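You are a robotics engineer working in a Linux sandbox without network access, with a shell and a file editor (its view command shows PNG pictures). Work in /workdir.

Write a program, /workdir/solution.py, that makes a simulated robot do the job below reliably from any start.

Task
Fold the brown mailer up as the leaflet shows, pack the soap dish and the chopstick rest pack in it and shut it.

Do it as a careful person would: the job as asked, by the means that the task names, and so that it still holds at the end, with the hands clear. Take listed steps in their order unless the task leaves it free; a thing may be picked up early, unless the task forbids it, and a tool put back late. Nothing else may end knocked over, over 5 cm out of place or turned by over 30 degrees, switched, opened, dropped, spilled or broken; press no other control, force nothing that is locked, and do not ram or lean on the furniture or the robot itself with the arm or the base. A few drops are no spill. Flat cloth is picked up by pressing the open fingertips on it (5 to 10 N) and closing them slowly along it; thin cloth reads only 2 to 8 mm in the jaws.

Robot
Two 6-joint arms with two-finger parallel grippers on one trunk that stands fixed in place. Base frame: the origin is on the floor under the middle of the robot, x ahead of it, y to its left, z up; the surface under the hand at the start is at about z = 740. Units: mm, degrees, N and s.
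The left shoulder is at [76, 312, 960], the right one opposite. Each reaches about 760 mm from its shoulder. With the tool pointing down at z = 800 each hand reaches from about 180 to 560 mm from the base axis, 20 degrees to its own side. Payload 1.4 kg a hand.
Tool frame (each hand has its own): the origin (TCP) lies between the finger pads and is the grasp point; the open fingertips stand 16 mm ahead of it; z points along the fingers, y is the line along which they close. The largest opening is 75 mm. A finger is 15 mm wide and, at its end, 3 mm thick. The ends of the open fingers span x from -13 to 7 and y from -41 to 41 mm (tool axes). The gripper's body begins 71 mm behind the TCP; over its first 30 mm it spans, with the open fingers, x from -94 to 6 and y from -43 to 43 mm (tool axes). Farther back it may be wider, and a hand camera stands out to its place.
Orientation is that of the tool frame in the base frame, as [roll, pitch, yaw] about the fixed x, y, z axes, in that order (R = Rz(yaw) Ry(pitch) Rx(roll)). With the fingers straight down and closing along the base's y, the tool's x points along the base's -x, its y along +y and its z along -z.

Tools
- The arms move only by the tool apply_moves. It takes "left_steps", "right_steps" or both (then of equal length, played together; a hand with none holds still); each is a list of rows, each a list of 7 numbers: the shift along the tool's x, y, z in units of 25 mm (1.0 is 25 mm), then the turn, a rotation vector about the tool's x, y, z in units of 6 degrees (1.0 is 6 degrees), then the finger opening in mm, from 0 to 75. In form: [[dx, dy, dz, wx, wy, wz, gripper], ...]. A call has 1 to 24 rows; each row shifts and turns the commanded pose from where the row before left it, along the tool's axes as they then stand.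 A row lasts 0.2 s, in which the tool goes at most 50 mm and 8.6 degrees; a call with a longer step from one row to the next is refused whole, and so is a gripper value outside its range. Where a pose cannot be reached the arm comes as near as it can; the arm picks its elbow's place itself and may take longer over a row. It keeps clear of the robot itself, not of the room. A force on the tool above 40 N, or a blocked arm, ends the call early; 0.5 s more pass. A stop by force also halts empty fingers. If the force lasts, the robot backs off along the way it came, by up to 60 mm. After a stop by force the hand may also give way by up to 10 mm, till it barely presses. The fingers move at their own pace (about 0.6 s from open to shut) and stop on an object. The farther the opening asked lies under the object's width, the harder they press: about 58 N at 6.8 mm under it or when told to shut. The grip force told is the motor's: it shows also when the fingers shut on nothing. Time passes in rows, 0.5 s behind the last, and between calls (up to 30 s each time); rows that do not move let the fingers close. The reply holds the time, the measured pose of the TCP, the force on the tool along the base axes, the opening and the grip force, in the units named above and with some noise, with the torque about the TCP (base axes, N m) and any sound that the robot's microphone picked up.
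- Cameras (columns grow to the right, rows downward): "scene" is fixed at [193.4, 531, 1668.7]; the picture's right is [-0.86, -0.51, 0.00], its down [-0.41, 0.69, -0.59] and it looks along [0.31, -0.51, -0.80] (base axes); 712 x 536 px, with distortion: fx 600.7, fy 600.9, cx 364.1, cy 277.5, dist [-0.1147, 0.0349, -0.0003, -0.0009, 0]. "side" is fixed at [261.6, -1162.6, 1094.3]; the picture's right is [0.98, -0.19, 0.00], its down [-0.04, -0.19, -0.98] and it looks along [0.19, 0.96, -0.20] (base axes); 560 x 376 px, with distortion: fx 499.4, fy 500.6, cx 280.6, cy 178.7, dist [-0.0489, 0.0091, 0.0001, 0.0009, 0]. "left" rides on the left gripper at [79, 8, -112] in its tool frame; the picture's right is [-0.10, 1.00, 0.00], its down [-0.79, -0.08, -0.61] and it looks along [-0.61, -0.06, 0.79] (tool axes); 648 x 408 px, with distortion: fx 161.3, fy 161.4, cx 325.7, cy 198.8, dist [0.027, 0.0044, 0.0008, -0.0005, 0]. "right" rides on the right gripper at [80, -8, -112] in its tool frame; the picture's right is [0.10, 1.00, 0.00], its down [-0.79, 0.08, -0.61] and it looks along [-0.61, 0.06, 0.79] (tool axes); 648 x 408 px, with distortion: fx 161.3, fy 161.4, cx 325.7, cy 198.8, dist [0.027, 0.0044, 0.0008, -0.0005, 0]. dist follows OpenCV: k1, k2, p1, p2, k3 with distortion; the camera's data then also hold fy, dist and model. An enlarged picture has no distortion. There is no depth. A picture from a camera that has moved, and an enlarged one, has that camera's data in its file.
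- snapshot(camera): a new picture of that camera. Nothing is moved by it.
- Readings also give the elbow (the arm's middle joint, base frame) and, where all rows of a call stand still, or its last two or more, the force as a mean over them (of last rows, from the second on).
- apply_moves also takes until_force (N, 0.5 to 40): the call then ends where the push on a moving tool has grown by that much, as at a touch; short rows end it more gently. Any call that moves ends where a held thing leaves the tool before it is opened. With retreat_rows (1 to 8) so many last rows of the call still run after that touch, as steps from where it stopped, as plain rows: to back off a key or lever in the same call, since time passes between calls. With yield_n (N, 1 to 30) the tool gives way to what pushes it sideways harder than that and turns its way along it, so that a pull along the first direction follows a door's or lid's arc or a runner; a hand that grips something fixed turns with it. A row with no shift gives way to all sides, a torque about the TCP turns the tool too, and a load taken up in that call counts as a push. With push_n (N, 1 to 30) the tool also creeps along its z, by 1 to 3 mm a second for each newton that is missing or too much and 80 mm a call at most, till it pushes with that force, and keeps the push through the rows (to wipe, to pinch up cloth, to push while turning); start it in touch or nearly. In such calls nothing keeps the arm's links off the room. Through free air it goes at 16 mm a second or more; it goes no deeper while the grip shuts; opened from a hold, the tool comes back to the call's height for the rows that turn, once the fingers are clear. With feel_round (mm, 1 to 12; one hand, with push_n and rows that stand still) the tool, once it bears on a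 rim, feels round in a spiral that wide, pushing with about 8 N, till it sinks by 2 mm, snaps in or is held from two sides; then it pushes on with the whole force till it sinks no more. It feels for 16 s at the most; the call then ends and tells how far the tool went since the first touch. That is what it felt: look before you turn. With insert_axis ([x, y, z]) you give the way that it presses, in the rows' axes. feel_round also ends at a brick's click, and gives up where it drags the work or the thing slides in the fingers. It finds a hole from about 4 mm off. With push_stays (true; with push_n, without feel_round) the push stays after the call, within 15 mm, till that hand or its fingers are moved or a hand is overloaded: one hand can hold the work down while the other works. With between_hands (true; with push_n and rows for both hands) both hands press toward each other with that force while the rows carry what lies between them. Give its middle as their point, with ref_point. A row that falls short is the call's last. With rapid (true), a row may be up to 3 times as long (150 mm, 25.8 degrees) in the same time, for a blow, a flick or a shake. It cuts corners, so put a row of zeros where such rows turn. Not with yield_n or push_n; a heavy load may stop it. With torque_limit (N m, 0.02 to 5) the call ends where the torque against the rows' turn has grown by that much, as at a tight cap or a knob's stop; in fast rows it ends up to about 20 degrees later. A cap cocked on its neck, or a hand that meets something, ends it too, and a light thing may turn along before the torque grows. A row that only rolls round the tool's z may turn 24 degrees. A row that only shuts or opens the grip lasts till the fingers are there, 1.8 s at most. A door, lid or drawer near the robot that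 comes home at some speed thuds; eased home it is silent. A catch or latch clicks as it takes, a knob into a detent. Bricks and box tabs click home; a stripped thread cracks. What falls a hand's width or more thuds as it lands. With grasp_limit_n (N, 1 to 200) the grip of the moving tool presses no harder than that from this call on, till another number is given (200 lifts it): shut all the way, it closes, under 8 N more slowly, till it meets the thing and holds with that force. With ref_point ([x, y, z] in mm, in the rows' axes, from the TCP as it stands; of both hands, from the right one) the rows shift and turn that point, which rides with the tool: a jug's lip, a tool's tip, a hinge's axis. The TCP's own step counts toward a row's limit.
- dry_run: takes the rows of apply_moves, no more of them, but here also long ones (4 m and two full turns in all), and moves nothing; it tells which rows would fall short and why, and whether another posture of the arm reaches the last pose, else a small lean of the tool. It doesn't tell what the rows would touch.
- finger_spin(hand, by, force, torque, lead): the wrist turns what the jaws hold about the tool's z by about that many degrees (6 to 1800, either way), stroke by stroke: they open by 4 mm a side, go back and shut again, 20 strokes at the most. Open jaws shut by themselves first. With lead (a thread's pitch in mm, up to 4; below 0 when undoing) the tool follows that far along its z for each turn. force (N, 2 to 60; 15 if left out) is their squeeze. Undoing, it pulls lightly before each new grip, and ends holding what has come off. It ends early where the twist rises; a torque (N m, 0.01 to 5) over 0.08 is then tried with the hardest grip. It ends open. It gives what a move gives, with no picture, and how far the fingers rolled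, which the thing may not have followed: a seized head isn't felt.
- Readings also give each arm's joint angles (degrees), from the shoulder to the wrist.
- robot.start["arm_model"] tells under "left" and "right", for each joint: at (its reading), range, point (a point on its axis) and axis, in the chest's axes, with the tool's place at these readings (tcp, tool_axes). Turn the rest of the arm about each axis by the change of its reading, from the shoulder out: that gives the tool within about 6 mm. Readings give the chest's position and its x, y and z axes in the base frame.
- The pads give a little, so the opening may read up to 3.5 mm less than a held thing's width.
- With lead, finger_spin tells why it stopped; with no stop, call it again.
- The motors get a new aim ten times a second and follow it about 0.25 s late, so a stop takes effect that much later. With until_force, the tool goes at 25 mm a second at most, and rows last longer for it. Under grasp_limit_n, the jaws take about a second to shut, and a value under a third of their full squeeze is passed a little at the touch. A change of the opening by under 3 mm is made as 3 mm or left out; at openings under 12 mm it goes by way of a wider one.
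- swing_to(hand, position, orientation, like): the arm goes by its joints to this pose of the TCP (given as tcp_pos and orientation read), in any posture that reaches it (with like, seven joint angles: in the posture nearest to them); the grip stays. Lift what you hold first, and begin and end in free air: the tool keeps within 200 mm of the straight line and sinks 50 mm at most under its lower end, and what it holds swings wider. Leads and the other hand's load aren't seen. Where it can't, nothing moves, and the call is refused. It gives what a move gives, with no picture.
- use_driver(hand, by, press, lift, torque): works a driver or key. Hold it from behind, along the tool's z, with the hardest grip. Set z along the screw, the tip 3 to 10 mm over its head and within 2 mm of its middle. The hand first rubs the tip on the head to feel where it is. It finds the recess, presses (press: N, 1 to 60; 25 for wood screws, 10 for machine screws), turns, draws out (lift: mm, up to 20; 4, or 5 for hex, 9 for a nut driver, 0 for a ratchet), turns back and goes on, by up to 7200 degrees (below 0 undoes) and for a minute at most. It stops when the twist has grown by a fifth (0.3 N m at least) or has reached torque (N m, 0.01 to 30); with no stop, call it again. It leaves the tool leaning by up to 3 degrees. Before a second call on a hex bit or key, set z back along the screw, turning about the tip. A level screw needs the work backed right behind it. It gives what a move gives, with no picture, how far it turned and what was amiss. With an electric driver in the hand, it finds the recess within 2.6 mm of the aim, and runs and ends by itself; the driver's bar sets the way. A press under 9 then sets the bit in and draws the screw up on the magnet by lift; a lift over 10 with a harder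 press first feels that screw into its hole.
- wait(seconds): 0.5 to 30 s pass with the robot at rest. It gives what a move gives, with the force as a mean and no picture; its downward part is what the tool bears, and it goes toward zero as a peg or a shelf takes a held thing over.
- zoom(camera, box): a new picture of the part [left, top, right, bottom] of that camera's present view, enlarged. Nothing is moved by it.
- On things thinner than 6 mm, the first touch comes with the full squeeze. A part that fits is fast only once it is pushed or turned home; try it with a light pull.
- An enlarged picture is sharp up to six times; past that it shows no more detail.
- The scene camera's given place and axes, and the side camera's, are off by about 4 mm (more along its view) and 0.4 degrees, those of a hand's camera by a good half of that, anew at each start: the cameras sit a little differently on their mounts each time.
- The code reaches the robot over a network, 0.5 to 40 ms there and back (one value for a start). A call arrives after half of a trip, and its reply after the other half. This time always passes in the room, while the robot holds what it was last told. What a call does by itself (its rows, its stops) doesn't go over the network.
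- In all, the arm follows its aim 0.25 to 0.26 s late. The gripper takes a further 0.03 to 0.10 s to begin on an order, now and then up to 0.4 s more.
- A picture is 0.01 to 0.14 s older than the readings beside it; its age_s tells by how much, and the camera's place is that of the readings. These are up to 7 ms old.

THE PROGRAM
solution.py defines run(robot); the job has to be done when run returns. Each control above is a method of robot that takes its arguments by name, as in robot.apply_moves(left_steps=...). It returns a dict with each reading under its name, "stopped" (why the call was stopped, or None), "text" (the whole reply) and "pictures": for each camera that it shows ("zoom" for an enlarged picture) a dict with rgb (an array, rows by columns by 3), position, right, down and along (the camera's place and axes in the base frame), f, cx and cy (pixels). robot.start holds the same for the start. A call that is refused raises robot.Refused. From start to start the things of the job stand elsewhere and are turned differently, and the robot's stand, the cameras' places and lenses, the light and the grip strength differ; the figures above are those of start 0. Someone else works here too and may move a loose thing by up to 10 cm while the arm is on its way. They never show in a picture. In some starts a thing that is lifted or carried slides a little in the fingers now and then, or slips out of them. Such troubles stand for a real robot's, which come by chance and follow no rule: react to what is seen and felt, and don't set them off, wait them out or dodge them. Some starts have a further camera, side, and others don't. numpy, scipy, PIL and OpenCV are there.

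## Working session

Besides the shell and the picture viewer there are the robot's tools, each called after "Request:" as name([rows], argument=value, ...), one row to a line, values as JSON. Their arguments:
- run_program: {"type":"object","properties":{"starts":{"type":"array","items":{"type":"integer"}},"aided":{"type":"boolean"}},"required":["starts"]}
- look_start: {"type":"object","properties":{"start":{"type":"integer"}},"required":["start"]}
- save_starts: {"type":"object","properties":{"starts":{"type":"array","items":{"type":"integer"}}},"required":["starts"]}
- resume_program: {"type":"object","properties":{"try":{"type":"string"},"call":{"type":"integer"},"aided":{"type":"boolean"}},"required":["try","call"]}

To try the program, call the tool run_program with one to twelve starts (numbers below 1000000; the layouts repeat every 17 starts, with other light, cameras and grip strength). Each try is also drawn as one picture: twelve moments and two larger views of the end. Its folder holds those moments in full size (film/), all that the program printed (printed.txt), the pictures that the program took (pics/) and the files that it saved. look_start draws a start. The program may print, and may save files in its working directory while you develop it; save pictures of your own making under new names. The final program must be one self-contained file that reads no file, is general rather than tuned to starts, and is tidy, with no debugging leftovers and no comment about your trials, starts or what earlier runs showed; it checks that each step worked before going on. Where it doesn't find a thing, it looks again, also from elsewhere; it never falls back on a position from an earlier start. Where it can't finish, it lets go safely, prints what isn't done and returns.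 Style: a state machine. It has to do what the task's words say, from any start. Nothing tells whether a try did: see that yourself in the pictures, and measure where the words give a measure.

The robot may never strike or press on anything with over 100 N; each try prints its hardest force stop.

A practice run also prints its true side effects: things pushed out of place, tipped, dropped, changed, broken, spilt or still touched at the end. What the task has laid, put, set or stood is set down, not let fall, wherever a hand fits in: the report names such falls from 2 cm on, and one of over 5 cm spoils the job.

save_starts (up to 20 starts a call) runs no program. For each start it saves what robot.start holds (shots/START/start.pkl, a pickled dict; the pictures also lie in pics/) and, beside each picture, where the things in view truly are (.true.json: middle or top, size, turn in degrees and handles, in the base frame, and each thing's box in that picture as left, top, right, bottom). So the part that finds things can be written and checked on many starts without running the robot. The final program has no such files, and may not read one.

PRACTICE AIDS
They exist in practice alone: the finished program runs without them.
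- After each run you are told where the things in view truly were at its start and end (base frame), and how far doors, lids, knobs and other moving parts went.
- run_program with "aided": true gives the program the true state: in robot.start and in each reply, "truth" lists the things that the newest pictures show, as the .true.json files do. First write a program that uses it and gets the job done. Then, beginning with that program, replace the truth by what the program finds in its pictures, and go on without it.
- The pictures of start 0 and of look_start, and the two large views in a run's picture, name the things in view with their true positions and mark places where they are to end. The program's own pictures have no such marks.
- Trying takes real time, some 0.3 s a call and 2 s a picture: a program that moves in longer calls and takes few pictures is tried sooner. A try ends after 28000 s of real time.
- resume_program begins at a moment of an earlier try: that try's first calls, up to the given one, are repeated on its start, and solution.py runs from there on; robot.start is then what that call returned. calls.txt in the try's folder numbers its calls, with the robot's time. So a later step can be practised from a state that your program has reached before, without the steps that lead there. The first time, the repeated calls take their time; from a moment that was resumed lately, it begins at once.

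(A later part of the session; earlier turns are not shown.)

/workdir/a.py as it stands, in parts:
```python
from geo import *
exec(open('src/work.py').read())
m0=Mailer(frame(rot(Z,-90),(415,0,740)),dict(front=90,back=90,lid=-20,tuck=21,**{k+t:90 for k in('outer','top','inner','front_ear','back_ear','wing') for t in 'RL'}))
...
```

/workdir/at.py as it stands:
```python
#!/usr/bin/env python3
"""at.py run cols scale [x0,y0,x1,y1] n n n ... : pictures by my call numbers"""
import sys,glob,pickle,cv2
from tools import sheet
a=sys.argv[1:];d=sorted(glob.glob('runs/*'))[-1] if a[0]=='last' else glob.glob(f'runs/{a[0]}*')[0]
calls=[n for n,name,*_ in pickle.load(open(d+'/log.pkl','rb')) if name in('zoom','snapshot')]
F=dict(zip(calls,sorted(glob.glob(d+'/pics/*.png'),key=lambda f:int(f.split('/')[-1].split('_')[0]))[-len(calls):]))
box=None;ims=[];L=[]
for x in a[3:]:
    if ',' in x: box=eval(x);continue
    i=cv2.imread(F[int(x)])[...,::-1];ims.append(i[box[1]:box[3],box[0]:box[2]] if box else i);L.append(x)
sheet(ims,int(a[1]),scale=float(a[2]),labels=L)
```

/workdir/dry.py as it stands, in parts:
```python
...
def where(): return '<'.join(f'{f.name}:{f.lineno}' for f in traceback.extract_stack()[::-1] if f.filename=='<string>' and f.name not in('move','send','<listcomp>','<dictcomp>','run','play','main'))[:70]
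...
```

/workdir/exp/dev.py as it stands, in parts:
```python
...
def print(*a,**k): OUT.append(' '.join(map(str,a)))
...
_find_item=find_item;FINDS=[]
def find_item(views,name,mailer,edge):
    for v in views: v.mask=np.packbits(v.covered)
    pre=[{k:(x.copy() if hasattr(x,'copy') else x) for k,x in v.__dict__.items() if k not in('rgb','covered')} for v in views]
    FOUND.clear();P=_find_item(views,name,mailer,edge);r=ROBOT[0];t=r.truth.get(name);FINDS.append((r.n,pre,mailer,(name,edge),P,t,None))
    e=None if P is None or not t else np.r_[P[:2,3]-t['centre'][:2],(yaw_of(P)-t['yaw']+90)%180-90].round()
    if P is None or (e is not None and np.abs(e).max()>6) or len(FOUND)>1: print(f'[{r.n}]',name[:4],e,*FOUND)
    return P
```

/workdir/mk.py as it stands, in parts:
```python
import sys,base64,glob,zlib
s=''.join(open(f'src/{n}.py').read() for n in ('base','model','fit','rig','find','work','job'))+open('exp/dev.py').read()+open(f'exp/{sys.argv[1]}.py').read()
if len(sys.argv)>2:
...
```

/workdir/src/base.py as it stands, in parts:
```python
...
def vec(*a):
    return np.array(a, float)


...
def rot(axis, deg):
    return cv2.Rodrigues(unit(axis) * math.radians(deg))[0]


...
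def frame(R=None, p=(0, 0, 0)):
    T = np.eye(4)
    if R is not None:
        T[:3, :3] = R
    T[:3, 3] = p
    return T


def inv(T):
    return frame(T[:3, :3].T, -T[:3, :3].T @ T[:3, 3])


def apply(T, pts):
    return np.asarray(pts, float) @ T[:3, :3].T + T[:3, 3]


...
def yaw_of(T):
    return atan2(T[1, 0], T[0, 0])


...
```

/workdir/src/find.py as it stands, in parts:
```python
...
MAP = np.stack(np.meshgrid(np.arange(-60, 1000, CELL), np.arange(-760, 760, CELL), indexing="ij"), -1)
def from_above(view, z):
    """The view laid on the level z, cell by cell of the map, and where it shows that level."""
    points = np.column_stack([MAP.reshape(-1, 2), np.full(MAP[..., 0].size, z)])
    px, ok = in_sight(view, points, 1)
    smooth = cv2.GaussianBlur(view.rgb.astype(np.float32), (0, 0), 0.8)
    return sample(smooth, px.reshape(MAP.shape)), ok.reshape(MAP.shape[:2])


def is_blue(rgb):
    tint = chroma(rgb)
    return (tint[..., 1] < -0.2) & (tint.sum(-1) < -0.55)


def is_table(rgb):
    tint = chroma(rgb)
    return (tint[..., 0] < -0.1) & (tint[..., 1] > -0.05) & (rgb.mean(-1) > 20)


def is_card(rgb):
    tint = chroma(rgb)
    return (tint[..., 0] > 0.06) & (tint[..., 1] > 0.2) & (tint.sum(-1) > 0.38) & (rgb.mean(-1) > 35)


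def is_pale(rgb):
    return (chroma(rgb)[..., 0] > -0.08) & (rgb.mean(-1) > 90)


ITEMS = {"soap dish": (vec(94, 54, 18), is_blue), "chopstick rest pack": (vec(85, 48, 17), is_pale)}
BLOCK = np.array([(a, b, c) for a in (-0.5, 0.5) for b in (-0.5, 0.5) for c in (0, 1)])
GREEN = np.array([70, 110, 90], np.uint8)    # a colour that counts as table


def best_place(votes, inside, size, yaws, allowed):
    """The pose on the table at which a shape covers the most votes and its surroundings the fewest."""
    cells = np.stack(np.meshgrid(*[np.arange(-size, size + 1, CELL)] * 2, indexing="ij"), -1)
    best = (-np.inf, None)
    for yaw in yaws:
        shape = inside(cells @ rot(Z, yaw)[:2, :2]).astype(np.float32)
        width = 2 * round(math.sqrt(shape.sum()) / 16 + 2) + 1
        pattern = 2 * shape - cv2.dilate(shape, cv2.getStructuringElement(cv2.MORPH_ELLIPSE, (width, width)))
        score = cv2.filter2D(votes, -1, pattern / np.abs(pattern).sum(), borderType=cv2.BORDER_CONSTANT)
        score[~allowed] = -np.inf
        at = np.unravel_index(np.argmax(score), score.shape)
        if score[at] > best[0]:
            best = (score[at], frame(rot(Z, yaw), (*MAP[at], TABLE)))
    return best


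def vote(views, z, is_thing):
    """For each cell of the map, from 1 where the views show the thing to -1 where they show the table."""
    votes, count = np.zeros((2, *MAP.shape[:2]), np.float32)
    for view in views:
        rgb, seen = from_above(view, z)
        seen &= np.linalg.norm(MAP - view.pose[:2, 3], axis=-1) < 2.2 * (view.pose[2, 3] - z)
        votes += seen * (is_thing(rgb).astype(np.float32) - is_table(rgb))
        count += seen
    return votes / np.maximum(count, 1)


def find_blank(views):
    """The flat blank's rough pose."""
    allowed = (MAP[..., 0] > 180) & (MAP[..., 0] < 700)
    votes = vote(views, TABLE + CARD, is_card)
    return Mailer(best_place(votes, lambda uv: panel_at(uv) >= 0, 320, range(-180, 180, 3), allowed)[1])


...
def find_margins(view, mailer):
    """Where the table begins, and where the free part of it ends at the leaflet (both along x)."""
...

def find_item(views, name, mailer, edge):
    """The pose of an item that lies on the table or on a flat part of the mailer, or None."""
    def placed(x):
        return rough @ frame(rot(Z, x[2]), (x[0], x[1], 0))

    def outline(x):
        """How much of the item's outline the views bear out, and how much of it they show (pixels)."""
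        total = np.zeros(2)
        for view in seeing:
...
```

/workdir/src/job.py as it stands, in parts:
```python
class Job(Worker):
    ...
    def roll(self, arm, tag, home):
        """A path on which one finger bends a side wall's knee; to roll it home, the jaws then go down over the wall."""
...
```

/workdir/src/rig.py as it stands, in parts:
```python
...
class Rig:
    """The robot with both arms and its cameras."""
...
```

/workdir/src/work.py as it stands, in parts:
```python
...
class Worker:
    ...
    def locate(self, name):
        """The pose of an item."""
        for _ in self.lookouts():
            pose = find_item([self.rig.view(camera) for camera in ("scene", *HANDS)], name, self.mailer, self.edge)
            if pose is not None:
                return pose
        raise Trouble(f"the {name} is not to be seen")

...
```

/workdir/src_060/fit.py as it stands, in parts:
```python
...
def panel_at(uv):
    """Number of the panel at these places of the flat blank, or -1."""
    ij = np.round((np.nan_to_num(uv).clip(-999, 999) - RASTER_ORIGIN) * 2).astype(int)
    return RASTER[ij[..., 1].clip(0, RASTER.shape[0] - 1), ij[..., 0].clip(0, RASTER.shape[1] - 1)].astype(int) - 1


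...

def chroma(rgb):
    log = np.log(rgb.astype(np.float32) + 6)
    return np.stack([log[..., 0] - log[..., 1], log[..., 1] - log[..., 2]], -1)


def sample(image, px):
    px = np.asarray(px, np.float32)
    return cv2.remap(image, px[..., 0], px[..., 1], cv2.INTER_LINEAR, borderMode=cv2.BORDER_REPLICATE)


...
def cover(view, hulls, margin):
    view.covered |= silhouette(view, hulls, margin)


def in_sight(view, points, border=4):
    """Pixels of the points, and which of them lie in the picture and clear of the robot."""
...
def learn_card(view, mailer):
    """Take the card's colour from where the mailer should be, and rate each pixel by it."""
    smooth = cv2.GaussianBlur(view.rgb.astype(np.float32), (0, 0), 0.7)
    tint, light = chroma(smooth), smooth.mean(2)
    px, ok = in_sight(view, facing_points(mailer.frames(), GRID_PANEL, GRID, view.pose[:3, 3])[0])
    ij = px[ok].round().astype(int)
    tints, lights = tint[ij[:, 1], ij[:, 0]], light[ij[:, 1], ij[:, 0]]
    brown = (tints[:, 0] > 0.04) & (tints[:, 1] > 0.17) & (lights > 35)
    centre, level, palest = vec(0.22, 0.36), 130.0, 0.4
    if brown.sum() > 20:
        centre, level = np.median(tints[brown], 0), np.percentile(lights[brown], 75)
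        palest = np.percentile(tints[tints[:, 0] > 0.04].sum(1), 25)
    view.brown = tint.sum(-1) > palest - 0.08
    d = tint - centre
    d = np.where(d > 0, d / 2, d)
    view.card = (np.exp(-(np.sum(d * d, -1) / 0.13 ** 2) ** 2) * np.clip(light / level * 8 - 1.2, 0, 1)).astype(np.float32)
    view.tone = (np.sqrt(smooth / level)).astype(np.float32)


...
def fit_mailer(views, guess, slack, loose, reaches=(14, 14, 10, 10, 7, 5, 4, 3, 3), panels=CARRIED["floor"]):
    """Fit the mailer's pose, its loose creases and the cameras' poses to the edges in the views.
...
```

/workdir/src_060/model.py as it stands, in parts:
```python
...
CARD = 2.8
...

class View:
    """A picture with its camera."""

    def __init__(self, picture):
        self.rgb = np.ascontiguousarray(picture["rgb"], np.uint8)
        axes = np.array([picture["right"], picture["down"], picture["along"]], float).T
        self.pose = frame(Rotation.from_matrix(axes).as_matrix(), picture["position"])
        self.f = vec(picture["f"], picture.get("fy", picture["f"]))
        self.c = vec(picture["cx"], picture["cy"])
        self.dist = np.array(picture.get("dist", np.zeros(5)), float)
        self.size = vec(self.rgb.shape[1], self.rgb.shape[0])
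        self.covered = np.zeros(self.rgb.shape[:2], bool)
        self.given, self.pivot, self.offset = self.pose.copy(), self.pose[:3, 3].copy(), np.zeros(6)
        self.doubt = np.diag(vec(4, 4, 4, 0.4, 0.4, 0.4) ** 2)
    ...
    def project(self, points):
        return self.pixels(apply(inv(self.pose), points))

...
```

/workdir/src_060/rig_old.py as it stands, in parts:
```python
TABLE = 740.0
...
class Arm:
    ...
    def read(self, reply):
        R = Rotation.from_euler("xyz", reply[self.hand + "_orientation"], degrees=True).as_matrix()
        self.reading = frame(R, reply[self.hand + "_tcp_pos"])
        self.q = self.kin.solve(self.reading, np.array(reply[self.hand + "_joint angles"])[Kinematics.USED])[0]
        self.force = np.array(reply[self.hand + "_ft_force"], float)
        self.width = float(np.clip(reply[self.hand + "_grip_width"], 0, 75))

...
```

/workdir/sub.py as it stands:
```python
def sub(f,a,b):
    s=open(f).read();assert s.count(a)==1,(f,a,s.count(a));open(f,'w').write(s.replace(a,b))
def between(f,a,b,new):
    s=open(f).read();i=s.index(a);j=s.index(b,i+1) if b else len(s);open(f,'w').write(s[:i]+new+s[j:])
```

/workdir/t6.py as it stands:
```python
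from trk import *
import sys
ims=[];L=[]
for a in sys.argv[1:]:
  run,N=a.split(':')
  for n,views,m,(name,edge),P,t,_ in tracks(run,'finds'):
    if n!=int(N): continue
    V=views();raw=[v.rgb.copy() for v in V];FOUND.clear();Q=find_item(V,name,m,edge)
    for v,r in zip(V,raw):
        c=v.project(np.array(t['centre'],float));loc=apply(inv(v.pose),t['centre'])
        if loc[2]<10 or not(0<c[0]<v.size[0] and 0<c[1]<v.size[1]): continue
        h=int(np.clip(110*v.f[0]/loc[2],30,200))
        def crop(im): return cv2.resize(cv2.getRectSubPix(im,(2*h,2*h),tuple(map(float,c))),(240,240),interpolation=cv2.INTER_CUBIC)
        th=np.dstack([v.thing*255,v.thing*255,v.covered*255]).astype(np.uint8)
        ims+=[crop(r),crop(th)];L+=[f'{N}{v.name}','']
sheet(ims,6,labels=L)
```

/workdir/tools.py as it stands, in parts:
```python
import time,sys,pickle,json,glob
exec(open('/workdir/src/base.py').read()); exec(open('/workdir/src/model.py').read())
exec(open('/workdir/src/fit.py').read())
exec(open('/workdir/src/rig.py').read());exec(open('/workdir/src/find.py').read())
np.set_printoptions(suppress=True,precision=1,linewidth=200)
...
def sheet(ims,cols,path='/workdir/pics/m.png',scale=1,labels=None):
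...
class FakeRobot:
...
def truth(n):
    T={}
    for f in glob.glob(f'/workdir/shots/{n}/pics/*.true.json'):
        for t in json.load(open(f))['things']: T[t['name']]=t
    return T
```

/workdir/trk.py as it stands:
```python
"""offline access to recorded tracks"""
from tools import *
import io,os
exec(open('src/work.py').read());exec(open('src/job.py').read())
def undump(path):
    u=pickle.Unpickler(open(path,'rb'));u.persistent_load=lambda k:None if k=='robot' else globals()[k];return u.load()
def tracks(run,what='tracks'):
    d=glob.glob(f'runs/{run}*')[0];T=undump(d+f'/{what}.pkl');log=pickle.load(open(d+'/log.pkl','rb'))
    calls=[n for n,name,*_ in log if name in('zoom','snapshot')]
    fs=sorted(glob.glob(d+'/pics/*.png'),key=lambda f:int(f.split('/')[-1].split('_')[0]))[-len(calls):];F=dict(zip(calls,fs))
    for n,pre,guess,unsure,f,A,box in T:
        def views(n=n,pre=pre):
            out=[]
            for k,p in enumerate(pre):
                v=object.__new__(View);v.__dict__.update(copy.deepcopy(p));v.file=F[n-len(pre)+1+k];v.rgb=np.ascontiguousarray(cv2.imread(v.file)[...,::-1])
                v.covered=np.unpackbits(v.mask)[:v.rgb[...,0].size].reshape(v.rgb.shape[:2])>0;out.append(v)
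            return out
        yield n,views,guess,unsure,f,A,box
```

```bash
cd /workdir && cat > t8.py <<'E'
from trk import *
np.set_printoptions(precision=2)
def tab(rgb):
    s=cv2.GaussianBlur(rgb.astype(np.float32),(0,0),1);t=chroma(s);g=(t[...,0]<-0.05)&(t[...,1]>0.04)&(s.mean(2)>30)
    m=np.median(s[g],0);return [*chroma(m),m[1],g.mean()]
for run in ('061_start3','061_start0','061_start15'):
    D=collections.defaultdict(list)
    for i,(n,views,*_) in enumerate(tracks(run)):
        if i%3==0:
            for v in views(): D[v.name].append(tab(v.rgb))
    S=FakeRobot(int(run[9:])).start['pictures']
    for c,a in D.items(): print(run[9:],c,np.array(tab(S[c]['rgb'])),np.nanmin(a,0),np.nanmax(a,0))
E
python3 t8.py
```

```text
3 scene [ -0.17   0.15 118.76   0.26] [ -0.17   0.14 119.33   0.2 ] [ -0.17   0.14 119.7    0.21]
3 side [ -0.2    0.15 112.72   0.23] [ -0.2    0.15 117.13   0.47] [ -0.2    0.15 117.82   0.48]
3 left [ -0.11   0.2  116.37   0.3 ] [ -0.11   0.2  112.81   0.29] [ -0.11   0.2  124.57   0.3 ]
3 right [ -0.12   0.18 129.55   0.29] [ -0.12   0.18 115.07   0.16] [ -0.12   0.18 124.46   0.29]
0 scene [ -0.15   0.2  132.4    0.25] [ -0.15   0.19 104.01   0.2 ] [ -0.13   0.2  147.6    0.61]
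0 side [ -0.13   0.18 167.44   0.17] [ -0.15   0.18 138.86   0.24] [ -0.14   0.2  159.39   0.55]
0 left [ -0.12   0.18 127.81   0.12] [-0.15  0.18 94.67  0.09] [ -0.12   0.2  130.12   0.5 ]
0 right [ -0.17   0.17 150.94   0.21] [-0.17  0.15 94.21  0.06] [ -0.15   0.18 184.17   0.47]
15 scene [ -0.15   0.17 140.82   0.35] [ -0.15   0.16 114.28   0.19] [ -0.13   0.18 143.08   0.52]
15 side [ -0.14   0.17 131.87   0.26] [ -0.15   0.16 114.45   0.23] [ -0.14   0.17 128.44   0.42]
15 left [ -0.17   0.15 130.8    0.25] [ -0.18   0.13 107.32   0.1 ] [ -0.15   0.16 139.28   0.49]
15 right [ -0.12   0.18 158.14   0.28] [ -0.12   0.16 121.74   0.13] [ -0.1    0.18 165.65   0.47]
```

```bash
cd /workdir && rm src/rig_old.py && cat > e.py <<'E'
from sub import *
sub('src/fit.py','''def chroma(rgb):
    log = np.log(rgb.astype(np.float32) + 6)
    return np.stack([log[..., 0] - log[..., 1], log[..., 1] - log[..., 2]], -1)


''','')
sub('src/model.py','''class View:
    """A picture with its camera."""

    def __init__(self, picture):
        self.rgb = np.ascontiguousarray(picture["rgb"], np.uint8)
''','''GREEN = vec(103, 121, 101)    # the table's colour


def chroma(rgb):
    log = np.log(rgb.astype(np.float32) + 6)
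    return np.stack([log[..., 0] - log[..., 1], log[..., 1] - log[..., 2]], -1)


def balanced(rgb):
    """The picture without its colour cast and at the usual brightness, as judged by the table."""
    coarse = cv2.blur(rgb, (4, 4))[::4, ::4]
    tint = chroma(coarse)
    table = coarse[(tint[..., 0] < -0.04) & (tint[..., 1] > 0.04) & (coarse.mean(-1) > 30)]
    return np.clip(rgb * GREEN / np.median(table, 0), 0, 255).astype(np.uint8) if len(table) > 200 else rgb


class View:
    """A picture with its camera."""

    def __init__(self, picture):
        self.rgb = balanced(np.ascontiguousarray(picture["rgb"], np.uint8))
''')
between('src/find.py','def is_blue','def best_place','''def is_table(rgb):
    tint = chroma(rgb)
    return (tint[..., 0] < -0.07) & (tint[..., 1] > 0) & (rgb.mean(-1) > 20)


def card_or_table(rgb):
    tint = chroma(rgb)
    return 1.0 * ((tint[..., 0] > 0.06) & (tint[..., 1] > 0.2) & (tint.sum(-1) > 0.36) & (rgb.mean(-1) > 35)) - is_table(rgb)


def blueness(rgb):
    return -(chroma(rgb)[..., 1] + 0.06) / 0.2


def paleness(rgb):
    return (np.log(rgb[..., 2] / GREEN[2] + 0.06) - 1.5 * np.abs(chroma(rgb)[..., 1] - 0.12) - 0.2) / 0.25


# For each item: its size, how its colour is rated (from -1 to 1), and the height from which it shows that colour.
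ITEMS = {"soap dish": (vec(94, 54, 18), blueness, 5), "chopstick rest pack": (vec(85, 48, 17), paleness, 17)}
BLOCK = np.array([(a, b, c) for a in (-0.5, 0.5) for b in (-0.5, 0.5) for c in (0, 1)])


''')
sub('src/find.py','def vote(views, z, is_thing):','def vote(views, z, rating):')
sub('src/find.py','votes += seen * (is_thing(rgb).astype(np.float32) - is_table(rgb))','votes += seen * np.clip(rating(rgb), -1, 1)')
s=open('src/find.py').read().replace('is_card)','card_or_table)');open('src/find.py','w').write(s)
between('src/find.py','def find_item',None,'''def outline_support(view, corners):
    """Along a body's outline in the view, in pixels: how far it ends the thing that is sought, how far it is in sight, and its length."""
    hull = cv2.convexHull(view.project(corners).astype(np.float32))[:, 0]
    sides = np.roll(hull, -1, 0) - hull
    lengths = np.linalg.norm(sides, axis=1, keepdims=True) + 1e-6
    px = hull + np.linspace(0.15, 0.85, 12)[:, None, None] * sides
    out = (1.5 + lengths.sum() / 200) * sides[:, ::-1] * (1, -1) / lengths
    free = sample(view.free, px + out) * np.all((px + out > 0) & (px + out < view.size), -1) * lengths[:, 0] / 12
    inside, outside = sample(view.thing, px - out), sample(view.thing, px + out)
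    return np.sum(np.tanh(inside - outside) * np.clip(inside + 1, 0, 1) * free), free.sum(), lengths.sum()


def find_item(views, name, mailer, edge):
    """The pose of an item that lies on the table or on a flat part of the mailer, or None."""
    def placed(x):
        return rough @ frame(rot(Z, x[2]), (x[0], x[1], 0))

    def support(x):
        return np.array([outline_support(view, apply(placed(x), corners)) for view in seeing] + [(0, 0, 0)]).T

    size, rating, lowest = ITEMS[name]
    corners = np.maximum(BLOCK * size, (-99, -99, lowest))
    hulls = mailer.hulls()
    flat = [i for i, hull in enumerate(hulls) if hull[:, 2].max() < TABLE + 10]
    for view in views:
        cover(view, [hull for i, hull in enumerate(hulls) if i not in flat], 2)
        view.thing = cv2.GaussianBlur(rating(cv2.GaussianBlur(view.rgb, (0, 0), 0.6)).astype(np.float32).clip(-2, 2), (0, 0), 0.9)
        view.free = (~view.covered).astype(np.float32)
    votes = vote(views, TABLE + (lowest + size[2]) / 2, rating)
    allowed = (MAP[..., 0] > edge) & (MAP[..., 0] < 760) & (np.abs(MAP[..., 1]) < 620)
    found = [(0.55, None)]
    for _ in range(3):
        score, rough = best_place(votes, lambda uv: np.all(np.abs(uv) < size[:2] / 2 + 2, -1), 72, range(0, 180, 6), allowed)
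        if score < 0.25:
            break
        rough[2, 3] += CARD * (panel_at((inv(mailer.pose) @ rough)[:2, 3]) in flat)
        seeing = [view for view in views if in_sight(view, apply(rough, corners))[1].sum() >= 3]
        simplex = np.vstack([np.zeros(3), 3 * np.eye(3)])
        best = optimize.minimize(lambda x: -support(x)[0].sum(), simplex[0], method="Nelder-Mead",
                                 options={"initial_simplex": simplex, "xatol": 0.1, "fatol": 0.05}).x
        borne, shown, whole = support(best)
        found.append((np.max(borne / np.maximum(shown, 0.6 * whole).clip(50)), placed(best)))
        FOUND.append(f'{score:.2f}/{found[-1][0]:.2f}'.replace('0.','.'))
        allowed &= np.linalg.norm(MAP - rough[:2, 3], axis=-1) > 60
    return max(found, key=lambda option: option[0])[1]
FOUND=[]
''')
sub('src/fit.py','''    centre, level, palest = vec(0.22, 0.36), 130.0, 0.4
''','''    centre, level = vec(0.19, 0.3), 135.0
''')
sub('src/fit.py','''        palest = np.percentile(tints[tints[:, 0] > 0.04].sum(1), 25)
    view.brown = tint.sum(-1) > palest - 0.08
''','')
sub('trk.py',"v.rgb=np.ascontiguousarray(cv2.imread(v.file)[...,::-1])","v.rgb=balanced(np.ascontiguousarray(cv2.imread(v.file)[...,::-1]))")
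E
python3 e.py; cat > t5.py <<'E'
from trk import *
import sys
for run in sys.argv[1:]:
  run,*lim=run.split(':');lo,hi=map(int,lim[0].split('-')) if lim else (0,9999);good=[];other=[0]
  for n,views,m,(name,edge),P,t,_ in tracks(run,'finds'):
    if not lo<=n<=hi: continue
    FOUND.clear();Q=find_item(views(),name,m,edge)
    e=None if Q is None or not t else np.r_[Q[:2,3]-t['centre'][:2],(yaw_of(Q)-t['yaw']+90)%180-90].round()
    q=sorted(float(f.split('/')[1]) for f in FOUND)[::-1]+[0,0]
    if e is None or np.abs(e).max()>16 or abs(e[2])>3 or q[0]<.7 or q[1]>.4: print(run[-2:],n,name[:4],None if not t else np.round(t['centre'][:2]),e,*FOUND)
    else: good.append(q[0]);other.append(q[1])
  print(run,len(good),min(good),np.median(good),max(other))
E
time python3 t5.py 061_start3:0-130 061_start0 061_start15:0-700 056 055
```

```text
t3 28 soap [352. 438.] [-18.   4.   4.] .79/.90
t3 32 soap [352. 438.] [-15.   6.   4.] .86/.94
t3 35 chop [ 265. -170.] [405. 404. -57.] .50/.72 .49/.61 .36/.61
t3 39 chop [ 265. -170.] [404. 404. -58.] .50/.72 .50/.63 .36/.61
t3 43 chop [ 265. -170.] [385. 284.  87.] .49/.67 .48/.73 .37/.24
t3 47 chop [ 265. -170.] [-4.  8.  1.] .49/.68 .48/.67 .40/.89
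t3 50 chop [ 265. -170.] [-3.  8.  1.] .50/.69 .49/.69 .40/.89
t3 60 chop [ 265. -170.] [0. 1. 2.] .56/.98 .50/.58 .46/.51
t3 65 chop [ 265. -170.] [404. 403. -57.] .51/.72 .50/.64 .37/.60
t3 69 chop [ 265. -170.] [389. 288.  64.] .47/.70 .46/.78 .38/.28
t3 73 chop [ 265. -170.] [-2.  8.  1.] .49/.70 .47/.65 .42/.85
t3 87 soap [352. 438.] [-23.   9.   2.] .73/.91
t3 90 chop [ 265. -170.] [-2.  5.  3.] .74/.94 .62/.60 .49/.58
t3 94 chop [ 265. -170.] [404. 402. -58.] .51/.72 .47/.60 .37/.61
t3 98 chop [ 265. -170.] [381. 279. -65.] .47/.64 .46/.72 .37/.29
t3 102 chop [ 265. -170.] [-3.  7.  3.] .49/.67 .47/.66 .41/.86
t3 105 chop [ 265. -170.] [-2.  8.  2.] .49/.68 .48/.65 .41/.87
t3 115 chop [ 265. -170.] [1. 2. 2.] .57/.98 .50/.58 .46/.67
t3 120 chop [ 265. -170.] [404. 402. -57.] .52/.73 .49/.62 .37/.62
t3 124 chop [ 265. -170.] [388. 288.  66.] .51/.66 .47/.77 .36/.29
t3 128 chop [ 265. -170.] [-1.  7.  2.] .50/.68 .50/.70 .43/.89Traceback (most recent call last):
  File "/workdir/t5.py", line 12, in <module>
    print(run,len(good),min(good),np.median(good),max(other))
                        ~~~^^^^^^
ValueError: min() iterable argument is empty

real	0m12.578s
user	0m14.:00s
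sys	0m0.116s
```

```bash
cd /workdir && cat > t4.py <<'E'
from tools import *
import os
for n in sorted(map(int,os.listdir('shots'))):
    rig=Rig(FakeRobot(n));T=truth(n)
    V=[rig.view(c) for c in ('scene','left','right')]
    m=find_blank(V)
    for v in V: learn_card(v,m)
    m=fit_mailer(V,m,[15,15,.01,.01,.01,5],{})
    e,f=find_margins(rig.view('scene'),m);b=T["brown mailer"];s=f'{n} q{m.quality:.2f} {b["centre"][0]:.0f},{b["centre"][1]:.0f},{b["yaw"]:.0f} {e:.0f}..{f:.0f}'
    for name in ITEMS:
        FOUND.clear();P=find_item(V,name,m,e)
        s+=f' | {np.round(T[name]["centre"][:2]).astype(int)} {T[name]["yaw"]%180:.0f}' if name in T else ' | ?'
        s+=' None' if P is None else f' e{np.linalg.norm(P[:2,3]-T[name]["centre"][:2]):.0f}' if name in T else ' !'
        s+=' '+' '.join(x.split('/')[1] for x in FOUND)
    print(s)
E
python3 t4.py
```

```text
0 q0.96 444,57,-72 296..756 | [617 342] 114 e5 .96 | [ 515 -277] 56 e4 .99 .58 .56
1 q0.97 334,83,-93 244..672 | [587 351] 99 e1 .95 | [ 560 -179] 108 e1 .99 .65 .59
2 q0.93 379,149,112 188..672 | [340 439] 82 e3 .96 | [ 334 -142] 21 e4 .99 .43 .40
3 q0.94 331,100,-117 204..672 | [352 438] 46 e7 .95 .00 | [ 265 -170] 145 e7 .99 .63 .67
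4 q0.96 433,59,116 196..680 | [397 378] 30 e5 .95 .00 | [ 367 -222] 148 e2 .99 .64 .85
5 q0.93 494,-21,60 296..720 | [577 251] 60 e7 .89 | [ 547 -497] 67 e6 .94 .65 .57
6 q0.95 457,9,-79 300..748 | [542 333] 177 e3 .96 | [ 400 -314] 81 e3 .98 .39
7 q0.96 425,58,-51 236..700 | [485 368] 174 e8 .94 | [ 447 -270] 27 e5 .99 .69 .62
8 q0.97 362,-159,-83 192..660 | [475 207] 90 e2 .94 | [ 274 -426] 16 e4 .99 .52 .57
9 q0.68 455,39,38 300..772 | [605 314] 165 e1 .95 .01 | [ 463 -280] 120 e2 1.00
10 q0.96 461,-67,-70 292..768 | [615 306] 15 e8 .94 | [ 368 -409] 12 e6 .99 .00
11 q0.96 400,-46,-75 244..720 | [439 338] 105 e2 .95 | [ 465 -348] 5 e3 .98 .62 .59
12 q0.97 384,-7,-128 236..704 | [530 313] 112 e3 .93 | [ 433 -319] 134 e2 .99 .49 .42
13 q0.96 323,-97,-110 192..656 | [337 322] 161 e4 .93 | [ 506 -420] 16 e6 .98 .39 .63
14 q0.92 383,3,-116 248..704 | [619 224] 121 e6 .96 | [ 557 -310] 160 e2 .98 .59 .64
15 q0.97 308,-14,-83 196..660 | [432 314] 18 e4 .96 | [ 316 -324] 71 e5 .98 .45 .65
16 q0.96 419,-31,-25 184..640 | [572 294] 156 e5 .94 | [ 379 -406] 163 e4 .98 .69 .41
```

```bash
cd /workdir && cat > e.py <<'E'
from sub import *
sub('src/find.py','def find_item(views, name, mailer, edge):','def find_item(views, name, mailer, edge, far):')
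sub('src/find.py','''    allowed = (MAP[..., 0] > edge) & (MAP[..., 0] < 760) & (np.abs(MAP[..., 1]) < 620)
    found = [(0.55, None)]''','''    ahead, aside = MAP[..., 0], np.abs(MAP[..., 1])
    allowed = (ahead > edge) & (ahead < np.where(aside < 330, far - 25, 760)) & (aside < 640)
    found = [(0.7, None)]''')
sub('src/work.py','name, self.mailer, self.edge)','name, self.mailer, self.edge, self.far)')
sub('exp/dev.py','def find_item(views,name,mailer,edge):','def find_item(views,name,mailer,*edge):')
sub('exp/dev.py','P=_find_item(views,name,mailer,edge)','P=_find_item(views,name,mailer,*edge)')
sub('exp/dev.py',"if P is None or (e is not None and np.abs(e).max()>6) or len(FOUND)>1:","if P is None or (e is not None and np.abs(e).max()>20):")
sub('t4.py','m,e)','m,e,f)')
sub('t5.py','name,m,edge)','name,m,*(edge if isinstance(edge,tuple) else (edge,edge+460)))')
sub('t5.py','q[0]<.7 or q[1]>.4','q[0]<.8 or q[1]>.5')
sub('t5.py','>16 or abs(e[2])>3','>20 or abs(e[2])>4')
E
python3 e.py;python3 t5.py 061_start3:0-100 061_start0 061_start15:0-700 056 055
```

```text
t3 35 chop [ 265. -170.] [ 169. -410.  -44.] .29/.73
t3 39 chop [ 265. -170.] [ 169. -410.  -43.] .29/.73
t3 43 chop [ 265. -170.] None
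t3 65 chop [ 265. -170.] None .27/.55
t3 69 chop [ 265. -170.] None
t3 87 soap [352. 438.] [-23.   9.   2.] .73/.91
t3 90 chop [ 265. -170.] [-2.  5.  3.] .74/.94 .62/.60 .26/.35
t3 94 chop [ 265. -170.] None .29/.53
t3 98 chop [ 265. -170.] None
061_start3 6 0.85 0.895 0
t0 58 chop [ 515. -277.] [ 2.  4. -5.] .76/.98
t0 102 chop [ 380. -466.] None .27/.06
t0 520 soap [382. 459.] None
t0 524 soap [382. 459.] None .37/.43
061_start0 19 0.88 0.95 0.06
15 60 chop [ 316. -324.] None .27/.00
15 563 soap [387. 454.] None
15 567 soap [387. 454.] None .38/.35
15 625 soap [407.  23.] None .57/.60
15 628 chop [ 316. -324.] None
15 632 chop [ 316. -324.] None
15 640 chop [ 316. -324.] None .30/.32
15 652 soap [407.  23.] None .29/.00 .27/.12 .26/.00
15 656 soap [407.  23.] None .58/.59
15 659 chop [ 316. -324.] None
15 663 chop [ 316. -324.] None
15 671 chop [ 316. -324.] None .32/.29
15 683 soap [407.  23.] None .30/.00 .28/.25 .27/.10
15 687 soap [407.  23.] None .59/.62
15 691 soap [407.  23.] None .37/.00
15 698 chop [ 316. -324.] None .33/.32
061_start15 14 0.84 0.935 0
056 10 0.88 0.935 0.27Traceback (most recent call last):
  File "/workdir/t5.py", line 5, in <module>
    for n,views,m,(name,edge),P,t,_ in tracks(run,'finds'):
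                                       ~~~~~~^^^^^^^^^^^^^
  File "/workdir/trk.py", line 8, in tracks
    d=glob.glob(f'runs/{run}*')[0];T=undump(d+f'/{what}.pkl');log=pickle.load(open(d+'/log.pkl','rb'))
                                     ~~~~~~^^^^^^^^^^^^^^^^^^
  File "/workdir/trk.py", line 6, in undump
    u=pickle.Unpickler(open(path,'rb'));u.persistent_load=lambda k:None if k=='robot' else globals()[k];return u.load()
                       ~~~~^^^^^^^^^^^
FileNotFoundError: [Errno 2] No such file or directory: 'runs/055_start12/finds.pkl'
```

```bash
cd /workdir && sed -i 's/Q=find_item(V,name,m,edge)/Q=find_item(V,name,m,*(edge if isinstance(edge,tuple) else (edge,edge+460)))/; s/v.thing\*255,v.thing\*255/v.thing*60+125,v.thing*60+125/; s/(240,240)/(170,170)/; s/sheet(ims,6/sheet(ims,8/' t6.py && python3 t6.py 061_start0:102 061_start0:524 061_start15:60 061_start15:625 061_start15:628 061_start15:652 061_start15:691 061_start15:640 && cp pics/m.png pics/m1.png && ./at.py 061_start3 3 0.6 33 34 35
```

```text
(no output)
```

View /workdir/pics/m1.png

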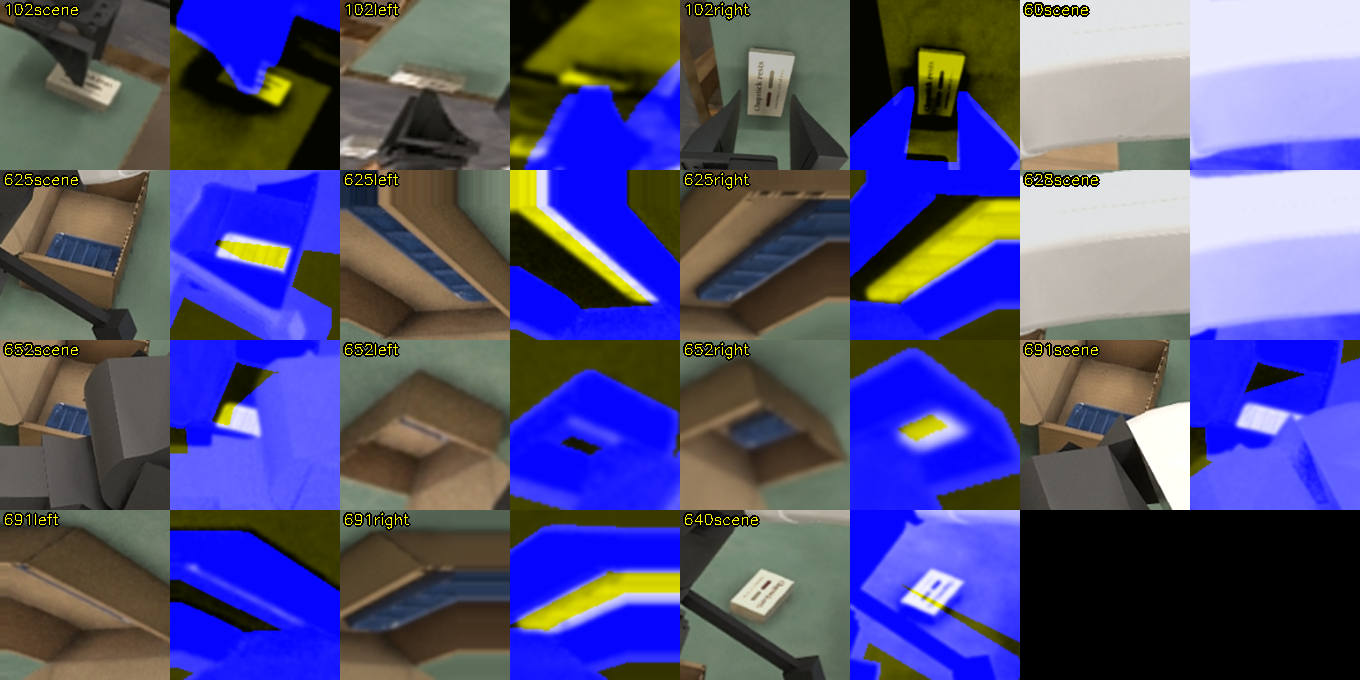

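View /workdir/pics/m.png

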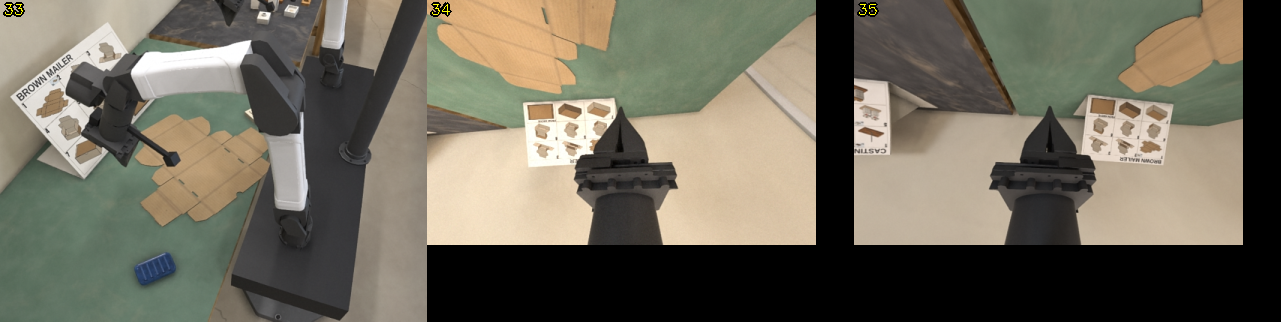

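```bash
cd /workdir && cat > t9.py <<'E'
from tools import *
ims=[]
for n in range(17):
    rig=Rig(FakeRobot(n));T=truth(n);acc=np.zeros((*MAP.shape[:2],3));w=np.zeros(MAP.shape[:2])
    for c in ('left','right','scene'):
        v=rig.view(c);rgb,seen=from_above(v,TABLE);k=seen/(1+np.linalg.norm(MAP-v.pose[:2,3],axis=-1)/(v.pose[2,3]-TABLE))**8;acc+=rgb*k[...,None];w+=k
    im=(acc/np.maximum(w,1e-12)[...,None]).astype(np.uint8)
    for y in(-465,465): cv2.rectangle(im,(int((y-27+760)/4),int((380-47+60)/4)),(int((y+27+760)/4),int((380+47+60)/4)),(255,0,0),1)
    ims.append(np.ascontiguousarray(im[50:235][::-1,::-1]))
sheet(ims,4,scale=.9,labels=range(17))
E
python3 t9.py
```

```text
(no output)
```

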